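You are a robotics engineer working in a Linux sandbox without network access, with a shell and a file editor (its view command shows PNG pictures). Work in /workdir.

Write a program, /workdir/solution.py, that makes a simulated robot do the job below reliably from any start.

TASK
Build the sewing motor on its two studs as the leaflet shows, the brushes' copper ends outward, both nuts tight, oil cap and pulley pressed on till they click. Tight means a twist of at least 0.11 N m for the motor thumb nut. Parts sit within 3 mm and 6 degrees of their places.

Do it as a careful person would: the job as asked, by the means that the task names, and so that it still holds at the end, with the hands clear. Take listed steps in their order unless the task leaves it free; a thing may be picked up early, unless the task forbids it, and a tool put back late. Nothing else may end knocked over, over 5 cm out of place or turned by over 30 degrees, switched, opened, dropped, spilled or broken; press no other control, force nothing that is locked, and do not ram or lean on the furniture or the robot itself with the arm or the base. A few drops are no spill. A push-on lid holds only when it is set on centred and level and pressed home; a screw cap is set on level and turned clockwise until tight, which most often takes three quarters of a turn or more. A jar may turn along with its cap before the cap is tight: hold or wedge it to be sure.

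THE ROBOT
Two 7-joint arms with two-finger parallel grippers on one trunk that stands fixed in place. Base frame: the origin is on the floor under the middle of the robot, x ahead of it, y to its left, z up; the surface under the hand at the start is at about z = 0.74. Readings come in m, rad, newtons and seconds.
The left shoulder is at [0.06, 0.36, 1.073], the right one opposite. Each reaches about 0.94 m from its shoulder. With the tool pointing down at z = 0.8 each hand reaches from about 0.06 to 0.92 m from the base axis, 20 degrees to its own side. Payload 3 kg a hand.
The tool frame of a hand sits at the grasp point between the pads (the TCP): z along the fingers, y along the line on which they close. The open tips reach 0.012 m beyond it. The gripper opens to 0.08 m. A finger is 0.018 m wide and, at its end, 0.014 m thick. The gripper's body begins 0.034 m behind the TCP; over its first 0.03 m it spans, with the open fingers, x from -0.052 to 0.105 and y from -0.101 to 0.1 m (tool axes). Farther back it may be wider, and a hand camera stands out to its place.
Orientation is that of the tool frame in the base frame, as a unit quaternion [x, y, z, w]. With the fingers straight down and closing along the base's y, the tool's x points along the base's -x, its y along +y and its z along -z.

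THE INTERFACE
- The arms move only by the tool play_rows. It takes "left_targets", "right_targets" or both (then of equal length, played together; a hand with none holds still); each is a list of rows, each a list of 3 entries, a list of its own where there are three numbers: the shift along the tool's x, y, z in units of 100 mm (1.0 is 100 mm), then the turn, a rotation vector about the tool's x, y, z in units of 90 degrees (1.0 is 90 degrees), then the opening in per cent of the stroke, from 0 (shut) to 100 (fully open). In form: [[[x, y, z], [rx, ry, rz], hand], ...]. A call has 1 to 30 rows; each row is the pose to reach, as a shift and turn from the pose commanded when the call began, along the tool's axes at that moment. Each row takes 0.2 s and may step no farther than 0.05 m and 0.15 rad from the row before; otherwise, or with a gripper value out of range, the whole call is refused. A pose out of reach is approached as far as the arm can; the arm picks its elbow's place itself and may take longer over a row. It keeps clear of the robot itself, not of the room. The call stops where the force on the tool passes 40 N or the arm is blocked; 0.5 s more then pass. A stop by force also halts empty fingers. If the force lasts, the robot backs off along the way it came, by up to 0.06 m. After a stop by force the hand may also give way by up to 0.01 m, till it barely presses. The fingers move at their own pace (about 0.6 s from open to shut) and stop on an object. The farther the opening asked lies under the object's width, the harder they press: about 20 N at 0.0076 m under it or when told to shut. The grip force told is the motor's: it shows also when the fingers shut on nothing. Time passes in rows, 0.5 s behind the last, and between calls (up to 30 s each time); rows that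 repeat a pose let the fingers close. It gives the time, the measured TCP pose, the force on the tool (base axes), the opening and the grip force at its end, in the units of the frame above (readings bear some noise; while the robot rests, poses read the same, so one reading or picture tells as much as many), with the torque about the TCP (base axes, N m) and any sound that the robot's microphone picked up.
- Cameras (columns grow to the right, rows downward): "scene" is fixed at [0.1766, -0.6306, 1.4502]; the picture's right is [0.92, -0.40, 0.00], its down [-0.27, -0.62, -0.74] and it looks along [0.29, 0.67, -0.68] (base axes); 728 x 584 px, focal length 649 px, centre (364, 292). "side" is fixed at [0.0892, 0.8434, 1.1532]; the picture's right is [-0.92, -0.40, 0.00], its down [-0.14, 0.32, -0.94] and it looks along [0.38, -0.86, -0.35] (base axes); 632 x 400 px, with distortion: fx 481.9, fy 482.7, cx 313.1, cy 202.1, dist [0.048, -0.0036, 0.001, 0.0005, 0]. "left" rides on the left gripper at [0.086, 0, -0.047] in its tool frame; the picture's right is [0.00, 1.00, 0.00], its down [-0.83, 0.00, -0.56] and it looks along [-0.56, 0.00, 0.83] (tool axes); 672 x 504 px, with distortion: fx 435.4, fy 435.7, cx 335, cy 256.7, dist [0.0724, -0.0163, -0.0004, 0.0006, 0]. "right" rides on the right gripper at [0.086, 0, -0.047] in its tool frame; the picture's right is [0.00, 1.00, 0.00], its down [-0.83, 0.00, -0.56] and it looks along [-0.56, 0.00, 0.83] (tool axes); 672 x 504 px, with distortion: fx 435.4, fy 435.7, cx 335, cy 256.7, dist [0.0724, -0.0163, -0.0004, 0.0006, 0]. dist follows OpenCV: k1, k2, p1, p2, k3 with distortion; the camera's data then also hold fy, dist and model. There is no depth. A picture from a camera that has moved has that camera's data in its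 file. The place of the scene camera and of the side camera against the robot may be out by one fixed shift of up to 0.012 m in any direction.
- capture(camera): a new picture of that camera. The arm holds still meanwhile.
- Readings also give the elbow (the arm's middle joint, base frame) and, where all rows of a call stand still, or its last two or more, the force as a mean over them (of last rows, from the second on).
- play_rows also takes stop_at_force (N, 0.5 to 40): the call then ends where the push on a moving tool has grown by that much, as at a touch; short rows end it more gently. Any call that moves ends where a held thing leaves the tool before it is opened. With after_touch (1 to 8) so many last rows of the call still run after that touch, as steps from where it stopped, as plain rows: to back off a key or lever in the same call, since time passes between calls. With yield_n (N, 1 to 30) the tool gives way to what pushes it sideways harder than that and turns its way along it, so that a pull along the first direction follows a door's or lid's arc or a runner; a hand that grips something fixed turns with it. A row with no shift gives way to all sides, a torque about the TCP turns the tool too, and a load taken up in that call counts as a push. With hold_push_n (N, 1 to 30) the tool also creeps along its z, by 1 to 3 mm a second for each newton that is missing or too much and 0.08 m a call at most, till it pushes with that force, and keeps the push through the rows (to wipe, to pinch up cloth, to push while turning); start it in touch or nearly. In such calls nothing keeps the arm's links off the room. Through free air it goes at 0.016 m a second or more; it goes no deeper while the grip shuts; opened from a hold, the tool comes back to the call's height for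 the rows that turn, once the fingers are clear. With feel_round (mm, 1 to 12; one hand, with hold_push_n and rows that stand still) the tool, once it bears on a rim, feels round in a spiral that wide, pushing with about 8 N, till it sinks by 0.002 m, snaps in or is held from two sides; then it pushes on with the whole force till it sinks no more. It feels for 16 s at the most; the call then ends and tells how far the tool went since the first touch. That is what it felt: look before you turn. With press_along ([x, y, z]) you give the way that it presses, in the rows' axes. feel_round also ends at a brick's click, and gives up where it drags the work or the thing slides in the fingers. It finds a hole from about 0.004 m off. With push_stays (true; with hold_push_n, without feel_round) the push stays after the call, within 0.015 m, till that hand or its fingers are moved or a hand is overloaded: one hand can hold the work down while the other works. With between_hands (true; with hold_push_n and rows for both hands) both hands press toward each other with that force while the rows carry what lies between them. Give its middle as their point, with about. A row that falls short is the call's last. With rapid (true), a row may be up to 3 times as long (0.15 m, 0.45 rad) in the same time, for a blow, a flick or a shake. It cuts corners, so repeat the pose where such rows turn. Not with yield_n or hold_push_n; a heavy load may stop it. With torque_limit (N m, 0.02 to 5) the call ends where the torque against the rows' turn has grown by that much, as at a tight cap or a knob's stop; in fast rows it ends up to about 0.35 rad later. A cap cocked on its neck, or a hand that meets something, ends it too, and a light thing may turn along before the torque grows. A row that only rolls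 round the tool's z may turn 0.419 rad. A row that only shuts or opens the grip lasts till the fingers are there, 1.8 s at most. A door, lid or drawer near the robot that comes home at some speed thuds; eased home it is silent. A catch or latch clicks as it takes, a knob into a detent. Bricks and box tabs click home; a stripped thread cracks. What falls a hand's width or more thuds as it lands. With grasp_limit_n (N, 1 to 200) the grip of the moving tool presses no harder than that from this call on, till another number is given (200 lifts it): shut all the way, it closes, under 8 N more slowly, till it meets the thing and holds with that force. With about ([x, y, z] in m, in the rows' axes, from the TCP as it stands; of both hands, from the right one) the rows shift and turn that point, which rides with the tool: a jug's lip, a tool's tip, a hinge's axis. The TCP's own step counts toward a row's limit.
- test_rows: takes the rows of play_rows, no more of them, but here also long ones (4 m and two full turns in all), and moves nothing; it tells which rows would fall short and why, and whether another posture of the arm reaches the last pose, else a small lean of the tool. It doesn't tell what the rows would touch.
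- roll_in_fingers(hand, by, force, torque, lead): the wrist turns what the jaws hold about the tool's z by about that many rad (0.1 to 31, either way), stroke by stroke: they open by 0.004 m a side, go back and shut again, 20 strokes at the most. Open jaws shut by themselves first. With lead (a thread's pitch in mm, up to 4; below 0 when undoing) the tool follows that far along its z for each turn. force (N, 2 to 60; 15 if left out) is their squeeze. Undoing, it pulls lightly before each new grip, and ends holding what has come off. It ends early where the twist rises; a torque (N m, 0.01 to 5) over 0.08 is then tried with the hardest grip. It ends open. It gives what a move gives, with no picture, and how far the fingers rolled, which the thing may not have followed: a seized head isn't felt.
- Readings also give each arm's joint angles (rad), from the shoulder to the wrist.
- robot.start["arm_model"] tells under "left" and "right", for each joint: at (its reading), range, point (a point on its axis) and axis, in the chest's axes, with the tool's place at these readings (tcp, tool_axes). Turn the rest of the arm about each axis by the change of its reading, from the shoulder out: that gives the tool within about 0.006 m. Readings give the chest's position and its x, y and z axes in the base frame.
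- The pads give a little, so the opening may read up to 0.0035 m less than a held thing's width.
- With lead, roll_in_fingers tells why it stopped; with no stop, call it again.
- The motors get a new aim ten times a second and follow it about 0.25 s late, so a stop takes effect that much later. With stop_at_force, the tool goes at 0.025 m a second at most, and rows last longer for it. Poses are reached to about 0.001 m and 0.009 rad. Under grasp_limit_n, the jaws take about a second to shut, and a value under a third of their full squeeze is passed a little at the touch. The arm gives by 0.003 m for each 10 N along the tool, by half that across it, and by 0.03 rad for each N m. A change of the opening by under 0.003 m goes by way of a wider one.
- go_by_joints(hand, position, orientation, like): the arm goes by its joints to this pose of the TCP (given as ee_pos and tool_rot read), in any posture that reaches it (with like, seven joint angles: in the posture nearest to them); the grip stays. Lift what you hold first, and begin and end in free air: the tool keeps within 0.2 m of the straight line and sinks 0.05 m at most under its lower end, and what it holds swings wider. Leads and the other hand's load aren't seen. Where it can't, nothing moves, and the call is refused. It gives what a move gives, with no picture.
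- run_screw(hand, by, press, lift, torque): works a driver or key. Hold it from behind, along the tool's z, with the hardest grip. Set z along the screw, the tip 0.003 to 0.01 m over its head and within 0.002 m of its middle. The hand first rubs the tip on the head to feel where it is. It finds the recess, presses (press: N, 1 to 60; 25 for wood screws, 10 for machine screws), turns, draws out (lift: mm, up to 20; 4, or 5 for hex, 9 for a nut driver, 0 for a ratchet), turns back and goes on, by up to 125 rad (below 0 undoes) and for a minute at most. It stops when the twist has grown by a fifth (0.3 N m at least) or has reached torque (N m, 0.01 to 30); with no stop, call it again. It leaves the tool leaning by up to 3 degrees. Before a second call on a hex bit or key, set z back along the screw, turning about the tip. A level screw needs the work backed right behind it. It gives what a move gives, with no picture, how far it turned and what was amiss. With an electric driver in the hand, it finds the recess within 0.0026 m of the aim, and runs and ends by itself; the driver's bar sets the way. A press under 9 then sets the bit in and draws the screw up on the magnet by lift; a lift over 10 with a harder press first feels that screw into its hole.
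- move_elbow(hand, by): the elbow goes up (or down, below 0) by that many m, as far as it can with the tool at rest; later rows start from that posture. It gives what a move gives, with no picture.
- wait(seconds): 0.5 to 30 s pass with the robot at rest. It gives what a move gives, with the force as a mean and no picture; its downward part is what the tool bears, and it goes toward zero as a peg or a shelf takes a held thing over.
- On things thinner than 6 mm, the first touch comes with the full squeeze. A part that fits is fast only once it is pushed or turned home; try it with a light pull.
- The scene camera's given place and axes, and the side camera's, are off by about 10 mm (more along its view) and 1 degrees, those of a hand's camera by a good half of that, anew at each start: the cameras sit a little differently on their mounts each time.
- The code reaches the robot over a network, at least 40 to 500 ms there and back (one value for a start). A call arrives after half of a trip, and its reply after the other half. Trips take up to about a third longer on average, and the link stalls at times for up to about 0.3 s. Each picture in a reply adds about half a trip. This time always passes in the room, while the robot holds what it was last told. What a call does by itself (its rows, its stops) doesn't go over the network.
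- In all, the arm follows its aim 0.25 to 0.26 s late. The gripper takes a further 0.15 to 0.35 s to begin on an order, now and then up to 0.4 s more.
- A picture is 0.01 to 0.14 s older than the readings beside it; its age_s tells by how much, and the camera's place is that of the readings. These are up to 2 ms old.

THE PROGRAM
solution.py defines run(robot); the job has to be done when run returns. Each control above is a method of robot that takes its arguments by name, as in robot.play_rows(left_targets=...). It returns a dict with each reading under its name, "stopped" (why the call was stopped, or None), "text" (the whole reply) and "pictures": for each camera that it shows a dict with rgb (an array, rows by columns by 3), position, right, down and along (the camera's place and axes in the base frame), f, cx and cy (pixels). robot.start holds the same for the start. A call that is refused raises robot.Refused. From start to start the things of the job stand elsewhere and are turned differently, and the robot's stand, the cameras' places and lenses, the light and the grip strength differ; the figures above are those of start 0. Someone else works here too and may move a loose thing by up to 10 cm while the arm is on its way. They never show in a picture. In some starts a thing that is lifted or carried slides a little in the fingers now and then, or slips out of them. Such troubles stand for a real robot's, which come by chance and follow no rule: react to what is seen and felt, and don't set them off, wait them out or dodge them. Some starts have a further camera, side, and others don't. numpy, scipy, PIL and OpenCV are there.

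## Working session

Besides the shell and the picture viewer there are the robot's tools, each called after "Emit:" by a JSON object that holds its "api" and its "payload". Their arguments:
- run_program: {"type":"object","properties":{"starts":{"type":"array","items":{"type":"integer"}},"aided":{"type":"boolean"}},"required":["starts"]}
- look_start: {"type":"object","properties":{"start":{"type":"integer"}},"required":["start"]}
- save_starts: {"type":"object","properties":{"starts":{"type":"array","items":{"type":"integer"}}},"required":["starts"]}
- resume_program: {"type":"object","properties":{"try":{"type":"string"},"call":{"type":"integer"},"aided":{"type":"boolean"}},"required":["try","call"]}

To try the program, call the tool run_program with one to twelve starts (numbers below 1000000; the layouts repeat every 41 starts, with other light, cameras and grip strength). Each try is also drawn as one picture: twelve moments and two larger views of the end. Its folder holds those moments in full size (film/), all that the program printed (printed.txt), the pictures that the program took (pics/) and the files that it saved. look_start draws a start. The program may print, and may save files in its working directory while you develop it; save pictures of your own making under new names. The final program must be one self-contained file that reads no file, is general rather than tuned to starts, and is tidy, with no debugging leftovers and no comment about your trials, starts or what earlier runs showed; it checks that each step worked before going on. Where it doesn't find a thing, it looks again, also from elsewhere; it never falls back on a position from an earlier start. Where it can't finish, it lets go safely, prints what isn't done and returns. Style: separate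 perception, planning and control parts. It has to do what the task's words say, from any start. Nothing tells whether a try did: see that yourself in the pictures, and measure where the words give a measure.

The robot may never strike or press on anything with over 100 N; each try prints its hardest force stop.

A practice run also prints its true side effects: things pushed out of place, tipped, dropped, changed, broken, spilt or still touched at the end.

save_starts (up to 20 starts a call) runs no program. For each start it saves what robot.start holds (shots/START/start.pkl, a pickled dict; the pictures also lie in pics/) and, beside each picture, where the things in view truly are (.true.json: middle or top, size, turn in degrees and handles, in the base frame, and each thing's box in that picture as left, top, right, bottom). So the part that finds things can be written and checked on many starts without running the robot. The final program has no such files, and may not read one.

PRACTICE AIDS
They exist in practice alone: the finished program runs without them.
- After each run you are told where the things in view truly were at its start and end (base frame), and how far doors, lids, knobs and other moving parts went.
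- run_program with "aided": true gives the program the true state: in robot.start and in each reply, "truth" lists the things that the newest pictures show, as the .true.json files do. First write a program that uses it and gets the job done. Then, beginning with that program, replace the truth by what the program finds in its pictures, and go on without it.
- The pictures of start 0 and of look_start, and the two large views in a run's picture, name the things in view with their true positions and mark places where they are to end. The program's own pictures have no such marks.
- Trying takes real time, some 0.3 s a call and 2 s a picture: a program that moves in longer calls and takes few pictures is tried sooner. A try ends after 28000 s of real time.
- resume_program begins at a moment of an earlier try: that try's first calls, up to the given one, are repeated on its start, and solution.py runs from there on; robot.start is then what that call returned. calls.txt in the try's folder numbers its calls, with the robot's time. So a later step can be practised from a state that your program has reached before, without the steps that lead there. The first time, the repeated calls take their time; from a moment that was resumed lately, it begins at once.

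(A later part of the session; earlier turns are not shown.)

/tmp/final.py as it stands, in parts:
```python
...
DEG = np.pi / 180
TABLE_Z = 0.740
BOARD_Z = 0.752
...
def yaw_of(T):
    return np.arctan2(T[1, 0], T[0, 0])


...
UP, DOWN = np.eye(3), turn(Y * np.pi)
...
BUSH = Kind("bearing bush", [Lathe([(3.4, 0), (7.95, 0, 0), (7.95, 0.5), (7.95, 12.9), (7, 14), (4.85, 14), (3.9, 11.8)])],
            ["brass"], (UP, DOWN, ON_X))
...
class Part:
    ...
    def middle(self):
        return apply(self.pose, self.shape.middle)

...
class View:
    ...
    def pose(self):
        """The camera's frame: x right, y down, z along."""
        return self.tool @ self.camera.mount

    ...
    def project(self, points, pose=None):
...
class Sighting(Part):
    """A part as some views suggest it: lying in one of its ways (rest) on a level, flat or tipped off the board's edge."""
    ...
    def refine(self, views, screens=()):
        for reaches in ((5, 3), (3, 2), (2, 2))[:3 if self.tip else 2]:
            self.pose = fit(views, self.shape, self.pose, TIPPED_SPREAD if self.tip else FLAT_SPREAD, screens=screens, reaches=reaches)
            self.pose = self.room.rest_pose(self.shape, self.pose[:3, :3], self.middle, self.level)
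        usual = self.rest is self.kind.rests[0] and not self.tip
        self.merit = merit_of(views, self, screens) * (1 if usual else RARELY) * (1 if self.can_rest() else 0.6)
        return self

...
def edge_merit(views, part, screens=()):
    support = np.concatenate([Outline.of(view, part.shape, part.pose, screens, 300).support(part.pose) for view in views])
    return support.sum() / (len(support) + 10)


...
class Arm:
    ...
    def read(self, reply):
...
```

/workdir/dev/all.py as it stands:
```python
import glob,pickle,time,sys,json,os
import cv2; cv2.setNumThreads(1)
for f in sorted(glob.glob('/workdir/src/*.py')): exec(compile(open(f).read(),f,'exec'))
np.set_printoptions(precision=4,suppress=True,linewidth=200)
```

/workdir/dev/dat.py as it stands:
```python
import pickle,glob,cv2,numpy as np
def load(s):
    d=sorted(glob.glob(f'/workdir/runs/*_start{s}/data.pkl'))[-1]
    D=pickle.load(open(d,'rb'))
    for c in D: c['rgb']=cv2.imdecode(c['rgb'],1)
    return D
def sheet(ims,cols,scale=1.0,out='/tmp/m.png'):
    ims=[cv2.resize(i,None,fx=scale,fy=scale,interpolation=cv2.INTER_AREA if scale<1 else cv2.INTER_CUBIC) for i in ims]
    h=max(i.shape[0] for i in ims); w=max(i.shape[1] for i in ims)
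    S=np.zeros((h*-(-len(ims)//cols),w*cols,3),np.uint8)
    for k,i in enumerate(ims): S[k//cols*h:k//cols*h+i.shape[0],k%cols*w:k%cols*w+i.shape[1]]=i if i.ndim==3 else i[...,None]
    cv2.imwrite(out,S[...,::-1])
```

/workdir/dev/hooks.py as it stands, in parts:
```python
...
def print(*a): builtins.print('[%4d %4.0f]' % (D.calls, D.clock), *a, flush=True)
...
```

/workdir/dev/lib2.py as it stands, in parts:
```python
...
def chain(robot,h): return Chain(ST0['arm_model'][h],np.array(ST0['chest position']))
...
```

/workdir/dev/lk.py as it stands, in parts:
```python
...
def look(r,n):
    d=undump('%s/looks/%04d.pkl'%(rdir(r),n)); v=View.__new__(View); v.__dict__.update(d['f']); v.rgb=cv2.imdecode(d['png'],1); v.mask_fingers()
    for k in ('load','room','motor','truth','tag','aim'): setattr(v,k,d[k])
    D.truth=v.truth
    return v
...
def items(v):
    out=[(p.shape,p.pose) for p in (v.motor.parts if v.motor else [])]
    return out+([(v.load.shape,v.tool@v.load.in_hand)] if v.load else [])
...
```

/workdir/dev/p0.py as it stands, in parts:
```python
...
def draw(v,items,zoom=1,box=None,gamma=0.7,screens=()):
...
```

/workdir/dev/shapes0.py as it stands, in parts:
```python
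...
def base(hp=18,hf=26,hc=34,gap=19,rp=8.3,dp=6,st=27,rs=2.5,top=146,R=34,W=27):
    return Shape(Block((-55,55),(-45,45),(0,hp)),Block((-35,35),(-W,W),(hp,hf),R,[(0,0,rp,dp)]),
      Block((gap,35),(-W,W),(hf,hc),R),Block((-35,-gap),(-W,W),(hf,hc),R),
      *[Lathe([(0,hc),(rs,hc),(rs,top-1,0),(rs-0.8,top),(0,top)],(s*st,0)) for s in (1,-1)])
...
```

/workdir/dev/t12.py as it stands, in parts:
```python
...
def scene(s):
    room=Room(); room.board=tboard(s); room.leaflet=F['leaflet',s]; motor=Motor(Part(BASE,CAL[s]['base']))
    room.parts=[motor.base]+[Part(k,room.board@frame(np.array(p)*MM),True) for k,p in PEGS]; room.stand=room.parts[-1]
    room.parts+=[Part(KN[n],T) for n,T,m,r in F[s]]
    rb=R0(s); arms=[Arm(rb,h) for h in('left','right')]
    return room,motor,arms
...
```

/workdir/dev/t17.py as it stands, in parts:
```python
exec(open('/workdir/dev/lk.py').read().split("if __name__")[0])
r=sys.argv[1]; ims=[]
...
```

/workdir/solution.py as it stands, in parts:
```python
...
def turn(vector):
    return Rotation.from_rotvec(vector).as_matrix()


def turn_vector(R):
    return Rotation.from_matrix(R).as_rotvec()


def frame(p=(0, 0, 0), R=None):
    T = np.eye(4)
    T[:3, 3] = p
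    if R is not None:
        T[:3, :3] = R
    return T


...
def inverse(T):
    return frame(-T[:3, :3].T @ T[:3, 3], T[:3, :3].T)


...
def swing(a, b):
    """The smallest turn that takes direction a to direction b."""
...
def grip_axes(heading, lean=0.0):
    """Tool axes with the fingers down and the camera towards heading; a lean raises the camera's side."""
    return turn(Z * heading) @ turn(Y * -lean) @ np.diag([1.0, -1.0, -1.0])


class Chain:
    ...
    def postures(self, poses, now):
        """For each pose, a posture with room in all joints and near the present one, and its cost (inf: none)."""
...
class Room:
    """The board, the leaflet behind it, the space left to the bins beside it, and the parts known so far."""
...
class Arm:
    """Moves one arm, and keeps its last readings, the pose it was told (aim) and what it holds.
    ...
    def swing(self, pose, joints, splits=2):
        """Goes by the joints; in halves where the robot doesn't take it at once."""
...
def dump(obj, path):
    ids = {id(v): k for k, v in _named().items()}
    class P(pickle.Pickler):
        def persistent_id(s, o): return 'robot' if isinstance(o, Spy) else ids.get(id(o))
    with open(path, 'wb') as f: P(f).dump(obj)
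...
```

View /tmp/m.png

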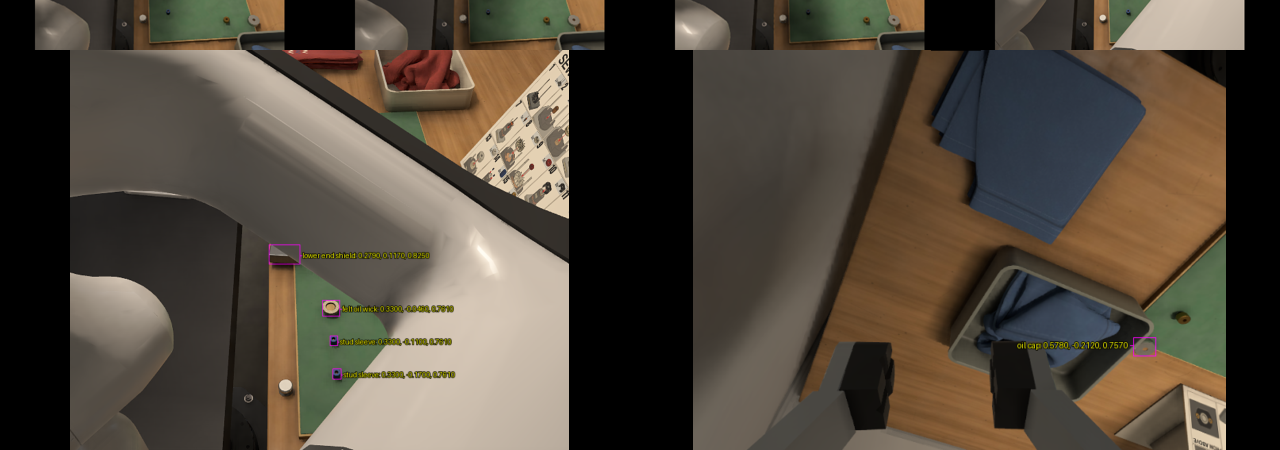

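```bash
cd /workdir && cat dev/t12.py dev/r12.sh; ls dev
```

```text
# planner test on found poses
exec(open('/workdir/dev/p0.py').read())
F=pickle.load(open('/workdir/dev/found.pkl','rb')); KN={k.name:k for k in LOOSE}
class R0:
    def __init__(s,k): s.start=pickle.load(open('/workdir/shots/0/start.pkl','rb'))
def scene(s):
    room=Room(); room.board=tboard(s); room.leaflet=F['leaflet',s]; motor=Motor(Part(BASE,CAL[s]['base']))
    room.parts=[motor.base]+[Part(k,room.board@frame(np.array(p)*MM),True) for k,p in PEGS]; room.stand=room.parts[-1]
    room.parts+=[Part(KN[n],T) for n,T,m,r in F[s]]
    rb=R0(s); arms=[Arm(rb,h) for h in('left','right')]
    return room,motor,arms
def lean(T): return np.arctan2(T[2,0],-T[2,2])/DEG
if __name__=='__main__':
  for s in range(*map(int,sys.argv[1:])):
    room,motor,arms=scene(s); t=time.time(); out=[]
    for st in STEPS:
        c=[p for p in room.parts if p.kind is st.kind and p not in motor.parts]
        if not c: out.append('MISSING '+st.name); continue
        part=min(c,key=lambda p:tilt_of(p.pose))
        for n in range(5):
            try: pl=plan_step(room,arms,motor,st,[part])
            except Trouble as e: out.append('**%s: %s'%(st.name,e)); break
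            pl.arm.joints=pl.pick.posture
            if pl.put is None:
                if pl.pick.cost>3.5 or pl.pick.opening-pl.hold.width<0.008: out.append('(%s c%.1f o%.0f)'%(st.name,pl.pick.cost,1e3*(pl.pick.opening-pl.hold.width)))
                break
            out.append('%s[%s %s t%.0f l%.0f>%.0f d%.0f c%.0f]'%(('' if pl.part is part else 'BLOCK')+'SKEW'*pl.hold.askew+'SHAFT'*bool(pl.part.kind is ARMATURE and pl.hold.width<0.02),pl.part.kind.name.split()[-1],pl.arm.side[0],tilt_of(pl.part.pose)/DEG,lean(pl.pick.pose),lean(pl.put.pose),tilt_of(pl.down)/DEG,pl.pick.cost))
            pl.part.pose=settled(room,pl.part.shape,pl.down); pl.part.on_peg=pl.part.kind is ARMATURE and tilt_of(pl.down)<0.5
        part.pose=motor.seat(st); motor.parts.append(part)
    print(s,'%.0fs'%(time.time()-t),' '.join(out),flush=True)
export OMP_NUM_THREADS=1 OPENBLAS_NUM_THREADS=1; (python dev/t12.py 41 61 > /tmp/a12.txt 2>&1 &  python dev/t12.py 61 81 > /tmp/b12.txt 2>&1; wait); cat /tmp/a12.txt /tmp/b12.txt
__pycache__
all.py
ba.py
build.sh
cal.pkl
cal1.py
cal2.py
cal3.py
cal4.py
dat.py
dims.py
dims2.py
dims3.py
found.pkl
head.py
hooks.py
lib0.py
lib1.py
lib2.py
lk.py
m0.pkl
mock0.py
mock1.py
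mont.py
names.py
near.pkl
p0.py
r12.sh
r8.sh
reach.py
resume.txt
sh.py
shapes0.py
stats.py
t1.py
t10.py
t11.py
t12.py
t13.py
t14.py
t15.py
t16.py
t17.py
t18.py
t2.py
t3.py
t4.py
t5.py
t6.py
t7.py
t8.py
t9.py
tool.py
tr.py
truth.pkl
x1.py
x2.py
x3.py
```

```bash
cd /workdir && cat dev/p0.py | head -30; cat > dev/t19.py <<'E'
exec(open('/workdir/dev/t12.py').read().split("if __name__")[0])
for s in range(41,81):
    room,motor,arms=scene(s); out=[]
    for p in room.parts:
        d=[np.linalg.norm(p.middle[:2]-a.chain.pivots[0][:2]) for a in arms]
        if min(d)<0.30: out.append('%s %.2f'%(p.kind.name.split()[-1],min(d)))
    print(s,'board',np.round(room.board[:2,3],2),'yaw %.0f'%(yaw_of(room.board)/DEG),'base',np.round(motor.base.pose[:2,3],2),', '.join(out))
E
python dev/t19.py
```

```text
exec(open('/workdir/dev/all.py').read()); sys.path.insert(0,'/workdir/dev')
from dat import *
TR=pickle.load(open('/workdir/dev/truth.pkl','rb'))
def views_of(s,mounts=None):
    cams={h:Camera(h) for h in ('left','right')}; V=[]
    if mounts:
        for h in cams: cams[h].mount=mounts[h]
    for c in load(s):
        v=View(c,cams[c['hand']],c['tcp'][:3,3],c['width']); v.tag=c['tag']; v.of=c.get('of'); v.truth=c['truth']; V.append(v)
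    return cams,V
def tget(s,n): return [t for t in TR[s] if n in t['name']]
def tboard(s): return frame(np.array(tget(s,'fan')[0]['centre'])*[1,1,0]+[0.015,0.125,BOARD_Z])
def tbase(s):
    b=tget(s,'lower')[0]; return upright([*b['centre'][:2],BOARD_Z],b['yaw']*DEG)
def draw(v,items,zoom=1,box=None,gamma=0.7,screens=()):
    im=(255*(v.rgb/255.)**gamma).astype(np.uint8)
    im[cv2.morphologyEx(v.usable,cv2.MORPH_GRADIENT,np.ones((2,2),np.uint8))>0]=(0,255,255)
    o=np.zeros(2)
    if box is not None:
        c,r=box; o=np.round(np.array(c)-r); im=cv2.warpAffine(im,np.array([[1,0,-o[0]],[0,1,-o[1]]],float),(2*r,2*r))
    im=cv2.resize(im,None,fx=zoom,fy=zoom,interpolation=cv2.INTER_CUBIC)
    for sh,T in items:
        O=Outline.of(v,sh,T,screens,most=3000)
        if len(O.points)<2: continue
        s=O.support(T)
        for p,w in zip(O.placed(T)[0],s): cv2.circle(im,tuple(np.round(((p-o+0.5)*zoom-0.5)*8).astype(int)),6,(0,255,0) if w>0.3 else (255,0,255),-1,cv2.LINE_AA,3)
    return im
CAL=pickle.load(open('/workdir/dev/cal.pkl','rb')) if os.path.exists('/workdir/dev/cal.pkl') else {}
def calviews(s):
    cams,V=views_of(s,CAL[s]['mounts'])
41 board [0.48 0.04] yaw 0 base [0.43 0.06] stack 0.28, shield 0.28
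42 board [0.58 0.04] yaw 0 base [0.62 0.04] 
43 board [ 0.42 -0.01] yaw 0 base [0.53 0.03] sleeve 0.29, sleeve 0.27, cap 0.27
44 board [ 0.42 -0.01] yaw 0 base [ 0.34 -0.  ] sleeve 0.29, sleeve 0.27, cap 0.20, brush 0.26
45 board [0.42 0.09] yaw 0 base [0.48 0.07] wick 0.28, pulley 0.28, bush 0.20, nut 0.26
46 board [0.42 0.09] yaw 0 base [0.42 0.08] wick 0.28, stack 0.28, plate 0.21, nut 0.28
47 board [ 0.48 -0.01] yaw 0 base [0.52 0.04] brush 0.28, cap 0.29, nut 0.23
48 board [ 0.52 -0.01] yaw 0 base [0.54 0.01] 
49 board [0.48 0.04] yaw 0 base [0.5  0.08] cap 0.29, brush 0.25
50 board [0.48 0.04] yaw 0 base [0.38 0.05] brush 0.29, nut 0.27
51 board [0.48 0.04] yaw 0 base [0.5  0.09] bush 0.25
52 board [ 0.48 -0.01] yaw 0 base [ 0.61 -0.28] brush 0.28
53 board [ 0.42 -0.06] yaw 0 base [ 0.48 -0.02] wick 0.29, sleeve 0.27, sleeve 0.27, plate 0.29, cap 0.19, brush 0.22
54 board [0.52 0.09] yaw 0 base [0.41 0.06] 
55 board [ 0.42 -0.01] yaw 0 base [0.5  0.03] sleeve 0.29, sleeve 0.27, bush 0.28, nut 0.25
56 board [0.48 0.04] yaw 0 base [0.54 0.05] brush 0.27, brush 0.29
57 board [ 0.42 -0.01] yaw 0 base [0.41 0.08] sleeve 0.29, sleeve 0.27, armature 0.23
58 board [ 0.58 -0.06] yaw 0 base [ 0.46 -0.07] 
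59 board [ 0.42 -0.06] yaw 0 base [ 0.46 -0.06] wick 0.29, sleeve 0.27, sleeve 0.27, plate 0.30, brush 0.21, nut 0.29
60 board [0.42 0.04] yaw 0 base [0.39 0.07] sleeve 0.28, armature 0.29, brush 0.27, nut 0.23, nut 0.24
61 board [0.42 0.04] yaw 0 base [0.39 0.07] sleeve 0.28, plate 0.21, cap 0.29, brush 0.29, pulley 0.25
62 board [0.42 0.09] yaw 0 base [0.51 0.12] wick 0.28, plate 0.24, brush 0.23, bush 0.25
63 board [0.52 0.04] yaw 0 base [0.51 0.01] 
64 board [0.52 0.04] yaw 0 base [0.48 0.07] 
65 board [ 0.48 -0.06] yaw 0 base [ 0.4  -0.03] nut 0.25, pulley 0.26
66 board [ 0.52 -0.01] yaw 0 base [0.63 0.04] 
67 board [0.52 0.14] yaw 0 base [0.5  0.14] 
68 board [0.48 0.14] yaw 0 base [0.54 0.13] armature 0.30
69 board [ 0.68 -0.06] yaw 0 base [ 0.71 -0.05] 
70 board [0.42 0.14] yaw 0 base [0.44 0.22] wick 0.27, armature 0.25, nut 0.27
71 board [0.48 0.14] yaw 0 base [0.56 0.02] 
72 board [0.52 0.09] yaw 0 base [0.57 0.13] 
73 board [0.58 0.09] yaw 0 base [0.55 0.06] 
74 board [0.48 0.04] yaw 0 base [0.38 0.02] stack 0.25
75 board [0.58 0.04] yaw 0 base [0.62 0.02] 
76 board [ 0.48 -0.01] yaw 0 base [0.34 0.02] shield 0.28, pulley 0.27
77 board [0.42 0.09] yaw 0 base [0.43 0.08] wick 0.28, plate 0.29, bush 0.19, nut 0.29, pulley 0.29, cap 0.28
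78 board [0.42 0.14] yaw 0 base [0.28 0.12] wick 0.27, bush 0.18, brush 0.19, pulley 0.26
79 board [0.58 0.04] yaw 0 base [0.44 0.06] 
80 board [0.48 0.04] yaw 0 base [0.47 0.04] nut 0.30, brush 0.30, pulley 0.29
```

```bash
cd /workdir && cat src/*.py > solution.py && cat >> solution.py <<'E'

import pickle, builtins
def run(robot):
    arms=[Arm(robot,s) for s in ('left','right')]; L,R=arms; room=Room()
    def go(arm,pose):
        Q,c=arm.chain.postures(pose[None],arm.joints); arm.swing(pose,Q[0])
    def test(arm,poses):
        base=inverse(arm.aim)
        t=[[list((base@p)[:3,3]/0.1),list(turn_vector((base@p)[:3,:3])/(np.pi/2)),40.] for p in poses]
        try: return robot.test_rows(**{arm.side+'_targets':t})
        except robot.Refused as e: return {'text':'REFUSED %s'%e}
    out=[]; n=0
    for arm,other in ((L,R),(R,L)):
        go(other,frame([0.36,other.chain.side*0.6,1.15],grip_axes(other.chain.side*45*DEG)))
        for target in (arm,other):
            c=target.chain.pivots[0]*[1,1,0]
            for bearing in ((-50,-10,25) if arm is L else (-10,)):
                way=turn(Z*bearing*DEG*target.chain.side)@X
                for head in (0,90,180,270):
                    for tilt in ((0,20) if target is arm else (0,)):
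                        Rm=turn(np.cross(Z,way)*tilt*DEG)@grip_axes(np.arctan2(way[1],way[0])+head*DEG)
                        p0=frame(c+way*0.40+Z*0.9,Rm)
                        try: go(arm,p0)
                        except Trouble as e: out.append((arm.side,target.side,bearing,head,tilt,'NOGO')); continue
                        for z in (0.765,0.82):
                            poses=[frame(c+way*r+Z*z,Rm) for r in np.arange(0.40,0.105,-0.01)]
                            r=test(arm,poses)
                            out.append((arm.side,target.side,bearing,head,tilt,z,r['text']))
                            if n<2: print({k:v for k,v in r.items()}); n+=1
    pickle.dump(out,open('map.pkl','wb'))
E
```

```text
(no output)
```

Emit:
{"api": "run_program", "payload": {"starts": [0], "aided": true}}

```text
start 0: the program ran to its end; ended at 219 s after 154 calls; force stops 0; side effects: none; picture: runs/027_start0/film.png
truly, at the start (base frame, m): lower end shield middle [0.434, 0.063, 0.825], turned 60.0 degrees; bearing bush middle [0.33, 0.176, 0.759], turned 177.0 degrees; felt oil wick middle [0.38, 0.226, 0.761], turned -90.0 degrees; bearing bush middle [0.493, -0.333, 0.759], turned 28.0 degrees; felt oil wick middle [0.38, -0.146, 0.761], turned -90.0 degrees; brush plate middle [0.414, 0.423, 0.76], turned -178.0 degrees; carbon brush middle [0.574, 0.054, 0.758], turned -53.0 degrees; carbon brush middle [0.587, 0.289, 0.758], turned 24.0 degrees; field stack middle [0.341, 0.341, 0.776], turned 170.0 degrees; armature middle [0.467, 0.315, 0.769], turned 1.0 degrees; cooling fan middle [0.46, -0.085, 0.762], turned -90.0 degrees; thrust washer middle [0.46, -0.155, 0.763], turned -90.0 degrees; upper end shield middle [0.309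, -0.237, 0.761], turned 90.0 degrees; stud sleeve middle [0.38, -0.21, 0.761], turned -90.0 degrees; stud sleeve middle [0.38, -0.27, 0.761], turned -90.0 degrees; oil cap middle [0.323, -0.142, 0.757], turned -38.0 degrees
truly, at the end (base frame, m): lower end shield middle [0.434, 0.063, 0.825], turned 60.0 degrees; bearing bush middle [0.33, 0.176, 0.759], turned 177.0 degrees; felt oil wick middle [0.38, 0.226, 0.761], turned -90.0 degrees; bearing bush middle [0.493, -0.333, 0.759], turned 28.0 degrees; felt oil wick middle [0.38, -0.146, 0.761], turned -90.0 degrees; brush plate middle [0.414, 0.423, 0.76], turned -178.0 degrees; carbon brush middle [0.574, 0.054, 0.758], turned -53.0 degrees; carbon brush middle [0.587, 0.289, 0.758], turned 24.0 degrees; field stack middle [0.341, 0.341, 0.776], turned 170.0 degrees; armature middle [0.467, 0.315, 0.769], turned 1.0 degrees; cooling fan middle [0.46, -0.085, 0.762], turned -90.0 degrees; thrust washer middle [0.46, -0.155, 0.763], turned -90.0 degrees; upper end shield middle [0.309, -0.237, 0.761], turned 90.0 degrees; stud sleeve middle [0.38, -0.21, 0.761], turned -90.0 degrees; stud sleeve middle [0.38, -0.27, 0.761], turned -90.0 degrees; oil cap middle [0.323, -0.142, 0.757], turned -38.0 degrees
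 23, 24, 25, 26, 27, 28, 29, 30 (row 14: joint 4, 7 at its end (1 is at the shoulder); short by 0.012 m and 0.0 rad; no clear posture reaches the last pose from here)', 'truth': [{'name': 'lower end shield', 'centre': [0.434, 0.063, 0.825], 'size': [0.11, 0.09, 0.146], 'yaw': 60.0, 'tilt': 0, 'foot_top_z': [0.752, 0.898]}, {'name': 'bearing bush', 'centre': [0.33, 0.176, 0.759], 'size': [0.016, 0.016, 0.014], 'yaw': 177.0, 'tilt': 0, 'foot_top_z': [0.752, 0.766]}, {'name': 'felt oil wick', 'centre': [0.38, 0.226, 0.761], 'size': [0.028, 0.028, 0.007], 'yaw': -90.0, 'tilt': 0, 'foot_top_z': [0.758, 0.765]}, {'name': 'bearing bush', 'centre': [0.493, -0.333, 0.759], 'size': [0.016, 0.016, 0.014], 'yaw': 28.0, 'tilt': 0, 'foot_top_z': [0.752, 0.766]}, {'name': 'felt oil wick', 'centre': [0.38, -0.146, 0.761], 'size': [0.028, 0.028, 0.007], 'yaw': -90.0, 'tilt': 0, 'foot_top_z': [0.758, 0.765]}, {'name': 'brush plate', 'centre': [0.414, 0.423, 0.76], 'size': [0.068, 0.054, 0.016], 'yaw': -178.0, 'tilt': 0, 'foot_top_z': [0.752, 0.768]}, {'name': 'carbon brush', 'centre': [0.574, 0.054, 0.758], 'size': [0.006, 0.016, 0.012], 'yaw': -53.0, 'tilt': 0, 'foot_top_z': [0.752, 0.764]}, {'name': 'carbon brush', 'centre': [0.587, 0.289, 0.758], 'size': [0.006, 0.016, 0.012], 'yaw': 24.0, 'tilt': 0, 'foot_top_z': [0.752, 0.764]}, {'name': 'field stack', 'centre': [0.341, 0.341, 0.776], 'size': [0.067, 0.054, 0.048], 'yaw': 170.0, 'tilt': 0, 'foot_top_z': [0.752, 0.8]}, {'name': 'armature', 'centre': [0.467, 0.315, 0.769], 'size': [0.034, 0.034, 0.122], 'yaw': 1.0, 'tilt': 90, 'foot_top_z': [0.749, 0.788]}, {'name': 'cooling fan', 'centre': [0.46, -0.085, 0.762], 'size': [0.039, 0.039, 0.009], 'yaw': -90.0, 'tilt': 0, 'foot_top_z': [0.758, 0.767]}, {'name': 'thrust washer', 'centre': [0.46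, -0.155, 0.763], 'size': [0.016, 0.016, 0.004], 'yaw': -90.0, 'tilt': 0, 'foot_top_z': [0.761, 0.765]}, {'name': 'upper end shield', 'centre': [0.309, -0.237, 0.761], 'size': [0.068, 0.054, 0.025], 'yaw': 90.0, 'tilt': 20, 'foot_top_z': [0.74, 0.782]}, {'name': 'stud sleeve', 'centre': [0.38, -0.21, 0.761], 'size': [0.012, 0.012, 0.01], 'yaw': -90.0, 'tilt': 0, 'foot_top_z': [0.756, 0.766]}, {'name': 'stud sleeve', 'centre': [0.38, -0.27, 0.761], 'size': [0.012, 0.012, 0.01], 'yaw': -90.0, 'tilt': 0, 'foot_top_z': [0.756, 0.766]}, {'name': 'oil cap', 'centre': [0.323, -0.142, 0.757], 'size': [0.034, 0.034, 0.01], 'yaw': -38.0, 'tilt': 0, 'foot_top_z': [0.752, 0.762]}], 'pictures': {}}
```

```bash
cd /workdir && python - <<'E'
import pickle,re
o=pickle.load(open('runs/027_start0/map.pkl','rb'))
print(o[0][-1][:600])
for r in o:
    t=r[-1]
    m=re.search(r'\(row (\d+): (.*?)\)\s*$',t.split('truth')[0].strip(),re.S)
    print(r[:-1], ('r=%.2f '%(0.41-0.01*int(m.group(1)))+m.group(2).replace(' (1 is at the shoulder)','').replace('no clear posture reaches the last pose from here','')[:70]) if m else t[:60])
E
```

```text
left hand would fall short: row 26, 27, 28, 29, 30 (row 26: the arm would meet the robot's body; short by 0.007 m and 0.0 rad; no clear posture reaches the last pose from here)
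('left', 'left', -50, 0, 0, 0.765) r=0.15 the arm would meet the robot's body; short by 0.007 m and 0.0 rad; 
('left', 'left', -50, 0, 0, 0.82) r=0.27 joint 4, 7 at its end; short by 0.012 m and 0.0 rad; 
('left', 'left', -50, 0, 20, 0.765) r=0.18 joint 4, 7 at its end; short by 0.012 m and 0.0 rad; ; it does with th
('left', 'left', -50, 0, 20, 0.82) r=0.20 the arm would meet the robot's body; short by 0.01 m and 0.0 rad; anot
('left', 'left', -50, 90, 0, 0.765) r=0.20 the arm would meet the robot's body; short by 0.007 m and 0.0 rad; 
('left', 'left', -50, 90, 0, 0.82) r=0.24 joint 4 at its end; short by 0.011 m and 0.0 rad; 
('left', 'left', -50, 90, 20, 0.765) r=0.17 the arm would meet the robot's body; short by 0.01 m and 0.0 rad; 
('left', 'left', -50, 90, 20, 0.82) r=0.18 joint 4 at its end; short by 0.005 m and 0.0 rad; 
('left', 'left', -50, 180, 0, 0.765) r=0.20 the arm would meet the robot's body; short by 0.011 m and 0.0 rad; 
('left', 'left', -50, 180, 0, 0.82) r=0.24 joint 4 at its end; short by 0.011 m and 0.0 rad; 
('left', 'left', -50, 180, 20, 0.765) r=0.16 the arm would meet the robot's body; short by 0.012 m and 0.0 rad; ; i
('left', 'left', -50, 180, 20, 0.82) r=0.18 joint 4 at its end; short by 0.005 m and 0.0 rad; 
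('left', 'left', -50, 270, 0, 0.765) r=0.20 the arm would meet the robot's body; short by 0.007 m and 0.0 rad; 
('left', 'left', -50, 270, 0, 0.82) r=0.24 joint 4 at its end; short by 0.011 m and 0.0 rad; 
('left', 'left', -50, 270, 20, 0.765) r=0.17 the arm would meet the robot's body; short by 0.01 m and 0.0 rad; 
('left', 'left', -50, 270, 20, 0.82) r=0.18 joint 4 at its end; short by 0.005 m and 0.0 rad; 
('left', 'left', -10, 0, 0, 0.765) r=0.15 the arm would meet the robot's body; short by 0.005 m and 0.0 rad; 
('left', 'left', -10, 0, 0, 0.82) r=0.27 joint 4, 7 at its end; short by 0.011 m and 0.0 rad; ; it does with th
('left', 'left', -10, 0, 20, 0.765) r=0.18 joint 4, 7 at its end; short by 0.012 m and 0.0 rad; ; it does with th
('left', 'left', -10, 0, 20, 0.82) r=0.20 the arm would meet the robot's body; short by 0.01 m and 0.0 rad; anot
('left', 'left', -10, 90, 0, 0.765) r=0.20 the arm would meet the robot's body; short by 0.004 m and 0.0 rad; 
('left', 'left', -10, 90, 0, 0.82) r=0.24 joint 4 at its end; short by 0.011 m and 0.0 rad; 
('left', 'left', -10, 90, 20, 0.765) r=0.17 the arm would meet the robot's body; short by 0.009 m and 0.0 rad; 
('left', 'left', -10, 90, 20, 0.82) r=0.18 joint 4 at its end; short by 0.005 m and 0.0 rad; 
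('left', 'left', -10, 180, 0, 0.765) r=0.20 the arm would meet the robot's body; short by 0.009 m and 0.0 rad; 
('left', 'left', -10, 180, 0, 0.82) r=0.24 joint 4 at its end; short by 0.011 m and 0.0 rad; 
('left', 'left', -10, 180, 20, 0.765) r=0.16 the arm would meet the robot's body; short by 0.009 m and 0.0 rad; ; i
('left', 'left', -10, 180, 20, 0.82) r=0.18 joint 4 at its end; short by 0.005 m and 0.0 rad; 
('left', 'left', -10, 270, 0, 0.765) r=0.20 the arm would meet the robot's body; short by 0.004 m and 0.0 rad; 
('left', 'left', -10, 270, 0, 0.82) r=0.24 joint 4 at its end; short by 0.011 m and 0.0 rad; 
('left', 'left', -10, 270, 20, 0.765) r=0.17 the arm would meet the robot's body; short by 0.007 m and 0.0 rad; 
('left', 'left', -10, 270, 20, 0.82) r=0.18 joint 4 at its end; short by 0.005 m and 0.0 rad; 
('left', 'left', 25, 0, 0, 0.765) r=0.14 the arm would meet the robot's body; short by 0.012 m and 0.0 rad; 
('left', 'left', 25, 0, 0, 0.82) r=0.27 joint 4, 7 at its end; short by 0.011 m and 0.0 rad; ; it does with th
('left', 'left', 25, 0, 20, 0.765) r=0.18 joint 4, 7 at its end; short by 0.012 m and 0.0 rad; ; it does with th
('left', 'left', 25, 0, 20, 0.82) r=0.20 the arm would meet the robot's body; short by 0.01 m and 0.0 rad; anot
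('left', 'left', 25, 90, 0, 0.765) r=0.20 joint 4, 6 at its end; short by 0.011 m and 0.0 rad; 
('left', 'left', 25, 90, 0, 0.82) r=0.24 joint 4 at its end; short by 0.011 m and 0.0 rad; 
('left', 'left', 25, 90, 20, 0.765) r=0.17 the arm would meet the robot's body; short by 0.004 m and 0.0 rad; 
('left', 'left', 25, 90, 20, 0.82) r=0.18 joint 4 at its end; short by 0.005 m and 0.0 rad; 
('left', 'left', 25, 180, 0, 0.765) r=0.20 joint 4, 6 at its end; short by 0.011 m and 0.0 rad; 
('left', 'left', 25, 180, 0, 0.82) r=0.24 joint 4 at its end; short by 0.011 m and 0.0 rad; 
('left', 'left', 25, 180, 20, 0.765) r=0.16 the arm would meet the robot's body; short by 0.005 m and 0.0 rad; ; i
('left', 'left', 25, 180, 20, 0.82) r=0.18 joint 4 at its end; short by 0.005 m and 0.0 rad; ; it does with the t
('left', 'left', 25, 270, 0, 0.765) r=0.19 the arm would meet the robot's body; short by 0.011 m and 0.0 rad; 
('left', 'left', 25, 270, 0, 0.82) r=0.24 joint 4 at its end; short by 0.011 m and 0.0 rad; 
('left', 'left', 25, 270, 20, 0.765) r=0.17 the arm would meet the robot's body; short by 0.004 m and 0.0 rad; 
('left', 'left', 25, 270, 20, 0.82) r=0.18 joint 4 at its end; short by 0.005 m and 0.0 rad; 
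('left', 'right', -50, 0, 0, 0.765) r=0.16 the arm would meet the other arm; short by 0.01 m and 0.0 rad; 
('left', 'right', -50, 0, 0, 0.82) r=0.18 the arm would meet the other arm; short by 0.012 m and 0.0 rad; ; it d
('left', 'right', -50, 90, 0, 0.765) r=0.20 the arm would meet the robot's body; short by 0.006 m and 0.0 rad; 
('left', 'right', -50, 90, 0, 0.82) r=0.18 the arm would meet the other arm; short by 0.012 m and 0.0 rad; 
('left', 'right', -50, 180, 0, 0.765) r=0.20 the arm would meet the robot's body; short by 0.011 m and 0.0 rad; 
('left', 'right', -50, 180, 0, 0.82) r=0.19 the arm would meet the other arm; short by 0.01 m and 0.0 rad; 
('left', 'right', -50, 270, 0, 0.765) r=0.20 the arm would meet the robot's body; short by 0.006 m and 0.0 rad; 
('left', 'right', -50, 270, 0, 0.82) r=0.18 the arm would meet the other arm; short by 0.012 m and 0.0 rad; 
('left', 'right', -10, 0, 0, 0.765) r=0.15 the arm would meet the robot's body; short by 0.006 m and 0.0 rad; 
('left', 'right', -10, 0, 0, 0.82) r=0.18 the arm would meet the other arm; short by 0.01 m and 0.0 rad; 
('left', 'right', -10, 90, 0, 0.765) r=0.20 the arm would meet the other arm; short by 0.008 m and 0.0 rad; 
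('left', 'right', -10, 90, 0, 0.82) r=0.18 the arm would meet the other arm; short by 0.009 m and 0.0 rad; 
('left', 'right', -10, 180, 0, 0.765) r=0.20 the arm would meet the other arm; short by 0.01 m and 0.0 rad; 
('left', 'right', -10, 180, 0, 0.82) r=0.18 the arm would meet the other arm; short by 0.01 m and 0.0 rad; 
('left', 'right', -10, 270, 0, 0.765) r=0.20 the arm would meet the robot's body; short by 0.004 m and 0.0 rad; 
('left', 'right', -10, 270, 0, 0.82) r=0.18 the arm would meet the other arm; short by 0.009 m and 0.0 rad; 
('left', 'right', 25, 0, 0) NOGO
('left', 'right', 25, 90, 0) NOGO
('left', 'right', 25, 180, 0) NOGO
('left', 'right', 25, 270, 0) NOGO
('right', 'right', -10, 0, 0, 0.765) r=0.15 the arm would meet the robot's body; short by 0.005 m and 0.0 rad; 
('right', 'right', -10, 0, 0, 0.82) r=0.27 joint 4, 7 at its end; short by 0.011 m and 0.0 rad; ; it does with th
('right', 'right', -10, 0, 20, 0.765) r=0.18 joint 4, 7 at its end; short by 0.012 m and 0.0 rad; ; it does with th
('right', 'right', -10, 0, 20, 0.82) r=0.20 the arm would meet the robot's body; short by 0.01 m and 0.0 rad; anot
('right', 'right', -10, 90, 0, 0.765) r=0.20 the arm would meet the robot's body; short by 0.004 m and 0.0 rad; 
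('right', 'right', -10, 90, 0, 0.82) r=0.24 joint 4 at its end; short by 0.011 m and 0.0 rad; 
('right', 'right', -10, 90, 20, 0.765) r=0.17 the arm would meet the robot's body; short by 0.007 m and 0.0 rad; 
('right', 'right', -10, 90, 20, 0.82) r=0.18 joint 4 at its end; short by 0.005 m and 0.0 rad; 
('right', 'right', -10, 180, 0, 0.765) r=0.20 the arm would meet the robot's body; short by 0.009 m and 0.0 rad; 
('right', 'right', -10, 180, 0, 0.82) r=0.24 joint 4 at its end; short by 0.011 m and 0.0 rad; 
('right', 'right', -10, 180, 20, 0.765) r=0.16 the arm would meet the robot's body; short by 0.011 m and 0.0 rad; ; i
('right', 'right', -10, 180, 20, 0.82) r=0.18 joint 4 at its end; short by 0.005 m and 0.0 rad; 
('right', 'right', -10, 270, 0, 0.765) r=0.20 the arm would meet the robot's body; short by 0.004 m and 0.0 rad; 
('right', 'right', -10, 270, 0, 0.82) r=0.24 joint 4 at its end; short by 0.011 m and 0.0 rad; 
('right', 'right', -10, 270, 20, 0.765) r=0.17 the arm would meet the robot's body; short by 0.009 m and 0.0 rad; 
('right', 'right', -10, 270, 20, 0.82) r=0.18 joint 4 at its end; short by 0.005 m and 0.0 rad; 
('right', 'left', -10, 0, 0, 0.765) r=0.15 the arm would meet the robot's body; short by 0.005 m and 0.0 rad; 
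('right', 'left', -10, 0, 0, 0.82) r=0.18 the arm would meet the other arm; short by 0.01 m and 0.0 rad; 
('right', 'left', -10, 90, 0, 0.765) r=0.20 the arm would meet the robot's body; short by 0.004 m and 0.0 rad; 
('right', 'left', -10, 90, 0, 0.82) r=0.18 the arm would meet the other arm; short by 0.01 m and 0.0 rad; 
('right', 'left', -10, 180, 0, 0.765) r=0.20 the arm would meet the other arm; short by 0.01 m and 0.0 rad; 
('right', 'left', -10, 180, 0, 0.82) r=0.18 the arm would meet the other arm; short by 0.01 m and 0.0 rad; 
('right', 'left', -10, 270, 0, 0.765) r=0.20 the arm would meet the other arm; short by 0.008 m and 0.0 rad; 
('right', 'left', -10, 270, 0, 0.82) r=0.18 the arm would meet the other arm; short by 0.01 m and 0.0 rad; 
```

```bash
cd /workdir && cat src/*.py > solution.py && cat >> solution.py <<'E'

import pickle, builtins
def run(robot):
    arms=[Arm(robot,s) for s in ('left','right')]; L,R=arms; room=Room(); log=open('log.txt','w')
    def go(arm,pose,splits=0):
        Q,c=arm.chain.postures(pose[None],arm.joints)
        if not np.isfinite(c[0]): return 'ik'
        try: arm.swing(pose,Q[0],splits)
        except Trouble as e: return str(e)[-50:]
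    for arm,other in ((R,L),(L,R)):
        go(other,frame([0.36,0.66,1.13],grip_axes(45*DEG)) if other is L else frame([0.33,-0.53,1.13],grip_axes(-45*DEG)),2)
        print('parked',other.side,other.joints,file=log)
        for target in (other,arm)[:1+(arm is L)]:
            c=target.chain.pivots[0]*[1,1,0]
            for bearing in (-50,-15):
                way=turn(Z*bearing*DEG*target.chain.side)@X
                for head in (0,90,180,270):
                    for tilt,z in (((20,0.835),(35,0.835)) if target is arm else ((0,0.835),(0,0.95))):
                        if target is arm and bearing==-50: continue
                        Rm=turn(np.cross(Z,way)*tilt*DEG)@grip_axes(np.arctan2(way[1],way[0])+head*DEG)
                        e=go(arm,frame(c+way*0.34+Z*0.95,Rm),2); r=0.34
                        if not e:
                            for r in np.arange(0.29,0.12,-0.02):
                                e=go(arm,frame(c+way*r+Z*z,Rm))
                                if e: break
                            go(arm,frame(c+way*0.34+Z*0.95,Rm),2)
                        print(arm.side,target.side,bearing,head,tilt,z,'r=%.2f'%r,e,file=log,flush=True)
E
```

```text
(no output)
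```

Emit:
{"api": "run_program", "payload": {"starts": [28]}}

```text
start 28: the program ran to its end; ended at 307 s after 263 calls; force stops 0; side effects: none; picture: runs/028_start28/film.png
truly, at the start (base frame, m): lower end shield middle [0.715, -0.049, 0.825], turned -99.0 degrees; bearing bush middle [0.538, 0.129, 0.759], turned -114.0 degrees; felt oil wick middle [0.58, 0.126, 0.761], turned -90.0 degrees; bearing bush middle [0.7, -0.414, 0.759], turned -173.0 degrees; felt oil wick middle [0.58, -0.246, 0.761], turned -90.0 degrees; brush plate middle [0.649, 0.114, 0.76], turned -100.0 degrees; carbon brush middle [0.677, 0.297, 0.758], turned -90.0 degrees; carbon brush middle [0.81, 0.155, 0.758], turned -134.0 degrees; field stack middle [0.549, 0.223, 0.776], turned 39.0 degrees; armature middle [0.632, 0.282, 0.769], turned -122.0 degrees; cooling fan middle [0.66, -0.185, 0.762], turned -90.0 degrees; thrust washer middle [0.66, -0.255, 0.763], turned -90.0 degrees; upper end shield middle [0.579, -0.125, 0.764], turned 1.0 degrees; stud sleeve middle [0.58, -0.31, 0.761], turned -90.0 degrees; stud sleeve middle [0.58, -0.37, 0.761], turned -90.0 degrees; oil cap middle [0.524, -0.293, 0.757], turned 82.0 degrees
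truly, at the end (base frame, m): lower end shield middle [0.715, -0.049, 0.825], turned -99.0 degrees; bearing bush middle [0.538, 0.129, 0.759], turned -114.0 degrees; felt oil wick middle [0.58, 0.126, 0.761], turned -90.0 degrees; bearing bush middle [0.7, -0.414, 0.759], turned -173.0 degrees; felt oil wick middle [0.58, -0.246, 0.761], turned -90.0 degrees; brush plate middle [0.649, 0.114, 0.76], turned -100.0 degrees; carbon brush middle [0.677, 0.297, 0.758], turned -90.0 degrees; carbon brush middle [0.81, 0.155, 0.758], turned -134.0 degrees; field stack middle [0.549, 0.223, 0.776], turned 39.0 degrees; armature middle [0.632, 0.282, 0.769], turned -122.0 degrees; cooling fan middle [0.66, -0.185, 0.762], turned -90.0 degrees; thrust washer middle [0.66, -0.255, 0.763], turned -90.0 degrees; upper end shield middle [0.579, -0.125, 0.764], turned 1.0 degrees; stud sleeve middle [0.58, -0.31, 0.761], turned -90.0 degrees; stud sleeve middle [0.58, -0.37, 0.761], turned -90.0 degrees; oil cap middle [0.524, -0.293, 0.757], turned 82.0 degrees
```

```bash
cd /workdir && cat runs/028_start28/log.txt
```

```text
parked left [-0.674 -0.419 -0.098  2.347 -0.042  1.211 -3.103]
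right left -50 0 0 0.835 r=0.19 fused a move: it found no way there; nothing moved
right left -50 0 0 0.95 r=0.19 fused a move: it found no way there; nothing moved
right left -50 90 0 0.835 r=0.19 fused a move: it found no way there; nothing moved
right left -50 90 0 0.95 r=0.23 fused a move: it found no way there; nothing moved
right left -50 180 0 0.835 r=0.23 fused a move: it found no way there; nothing moved
right left -50 180 0 0.95 r=0.21 fused a move: it found no way there; nothing moved
right left -50 270 0 0.835 r=0.19 fused a move: it found no way there; nothing moved
right left -50 270 0 0.95 r=0.23 fused a move: it found no way there; nothing moved
right left -15 0 0 0.835 r=0.25 fused a move: it found no way there; nothing moved
right left -15 0 0 0.95 r=0.25 fused a move: it found no way there; nothing moved
right left -15 90 0 0.835 r=0.23 fused a move: it found no way there; nothing moved
right left -15 90 0 0.95 r=0.23 fused a move: it found no way there; nothing moved
right left -15 180 0 0.835 r=0.25 fused a move: it found no way there; nothing moved
right left -15 180 0 0.95 r=0.25 fused a move: it found no way there; nothing moved
right left -15 270 0 0.835 r=0.25 fused a move: it found no way there; nothing moved
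right left -15 270 0 0.95 r=0.25 fused a move: it found no way there; nothing moved
parked right [-0.503 -0.773 -0.047  2.606 -0.033  1.307 -2.885]
left right -50 0 0 0.835 r=0.17 fused a move: it found no way there; nothing moved
left right -50 0 0 0.95 r=0.17 fused a move: it found no way there; nothing moved
left right -50 90 0 0.835 r=0.17 fused a move: it found no way there; nothing moved
left right -50 90 0 0.95 r=0.23 fused a move: it found no way there; nothing moved
left right -50 180 0 0.835 r=0.23 fused a move: it found no way there; nothing moved
left right -50 180 0 0.95 r=0.21 fused a move: it found no way there; nothing moved
left right -50 270 0 0.835 r=0.17 fused a move: it found no way there; nothing moved
left right -50 270 0 0.95 r=0.23 fused a move: it found no way there; nothing moved
left right -15 0 0 0.835 r=0.23 fused a move: it found no way there; nothing moved
left right -15 0 0 0.95 r=0.23 fused a move: it found no way there; nothing moved
left right -15 90 0 0.835 r=0.23 fused a move: it found no way there; nothing moved
left right -15 90 0 0.95 r=0.23 fused a move: it found no way there; nothing moved
left right -15 180 0 0.835 r=0.23 fused a move: it found no way there; nothing moved
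left right -15 180 0 0.95 r=0.23 fused a move: it found no way there; nothing moved
left right -15 270 0 0.835 r=0.23 fused a move: it found no way there; nothing moved
left right -15 270 0 0.95 r=0.21 fused a move: it found no way there; nothing moved
left left -15 0 20 0.835 r=0.23 ik
left left -15 0 35 0.835 r=0.17 ik
left left -15 90 20 0.835 r=0.23 ik
left left -15 90 35 0.835 r=0.17 ik
left left -15 180 20 0.835 r=0.23 ik
left left -15 180 35 0.835 r=0.17 ik
left left -15 270 20 0.835 r=0.23 ik
left left -15 270 35 0.835 r=0.17 ik
```

```bash
cd /workdir && cat dev/lk.py; grep -n "bush" runs/026_start125/printed.txt | head -12 | cut -c1-220; ls runs/026_start125/looks | tr '\n' ' '
```

```text
# loads looks of dev runs
exec(open('/workdir/dev/p0.py').read())
run=None
_h=open('/workdir/dev/hooks.py').read()
exec(_h[:_h.index('def saved_look')].replace("def print(*a)","def _p(*a)").replace('precision=2','precision=4'))
def rdir(r): return sorted(glob.glob('/workdir/runs/%s*'%r))[-1]
def look(r,n):
    d=undump('%s/looks/%04d.pkl'%(rdir(r),n)); v=View.__new__(View); v.__dict__.update(d['f']); v.rgb=cv2.imdecode(d['png'],1); v.mask_fingers()
    for k in ('load','room','motor','truth','tag','aim'): setattr(v,k,d[k])
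    D.truth=v.truth
    return v
def looks(r): return sorted(int(os.path.basename(f)[:4]) for f in glob.glob(rdir(r)+'/looks/*.pkl'))
def items(v):
    out=[(p.shape,p.pose) for p in (v.motor.parts if v.motor else [])]
    return out+([(v.load.shape,v.tool@v.load.in_hand)] if v.load else [])
def raw(v,gamma=0.7): return (255*(v.rgb/255.)**gamma).astype(np.uint8)
if __name__=='__main__' and len(sys.argv)>2 and sys.argv[0].endswith('lk.py'):
    ims=[]
    for a in sys.argv[2:]:
        v=look(sys.argv[1],int(a.rstrip('o'))); im=draw(v,items(v)) if a.endswith('o') else raw(v)
        im=np.ascontiguousarray(im); cv2.putText(im,a+' '+v.tag,(5,20),0,0.6,(255,255,0),2); ims.append(im)
    sheet(ims,2 if len(ims)<=4 else 3,1.0 if len(ims)<=4 else 0.75)
8:[  63   88]   found bearing bush at [332. -44.   7.] tilt 0 yaw 0 m0.62 truth-[-0. -0. -0.] tilt0
9:[  63   88]   found bearing bush at [242.  -29.1  -5. ] tilt 0 yaw -0 m0.62 truth-[-0.   0.1 -0. ] tilt180
14:[  63   88] == lower bush real 159
15:[  63   88]   plan right bearing bush lean 0 head 30 c0.2 open+14  
16:[  68  122]   resight bearing bush at [332.1 -44.    7. ] tilt 0 yaw 0 m0.63 truth-[-0.1 -0.  -0. ] tilt0 moved [0. 0. 0.]
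43:[  74  130] lower bush: bug
47:[  82  140] == lower bush real 212
48:[  82  140]   plan right bearing bush lean 0 head 45 c0.7 open+14  
49:[  87  145]   resight bearing bush at [241.9 -29.2  -5. ] tilt 0 yaw -0 m0.61 truth-[ 0.1  0.2 -0. ] tilt180 moved [-0.1 -0.2 -0. ]
77:[  94  153] lower bush: bug
80:[ 104  166] == lower bush real 253
81:[ 104  166]   plan right bearing bush lean 0 head 15 c0.1 open+14  
0005.pkl 0009.pkl 0013.pkl 0016.pkl 0019.pkl 0022.pkl 0025.pkl 0028.pkl 0032.pkl 0036.pkl 0041.pkl 0044.pkl 0047.pkl 0050.pkl 0053.pkl 0056.pkl 0059.pkl 0063.pkl 0068.pkl 0074.pkl 0078.pkl 0087.pkl 0094.pkl 0100.pkl 0109.pkl 0115.pkl 0119.pkl 0128.pkl 0135.pkl 0139.pkl 0148.pkl 0155.pkl 0159.pkl 0168.pkl 0176.pkl 0180.pkl 
```

```bash
cd /workdir && cat > dev/t20.py <<'E'
exec(open('/workdir/dev/lk.py').read())
ims=[]
for n,xy,lv in ((68,(0.332,-0.044),BOARD_Z),(87,(0.242,-0.0291),TABLE_Z)):
    v=look('026_start125',n); c=np.array([*xy,lv+0.007]); px=v.project(c)
    ims.append(draw(v,[],5,(px,40)))
    for rest in (UP,DOWN):
        s=Sighting(v.room,BUSH,rest,0,c,lv,0).refine([v]); print(n,rest[2,2],s.merit,edge_merit([v],s))
        ims.append(draw(v,[(s.shape,s.pose)],5,(px,40)))
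sheet(ims,3,1.0)
E
python dev/t20.py
```

```text
68 1.0 0.630037032579248 0.630037032579248
68 -1.0 0.4666957232052621 0.4964848119204916
87 1.0 0.6073149582517587 0.6073149582517587
87 -1.0 0.443807643277607 0.47213579072085854
```

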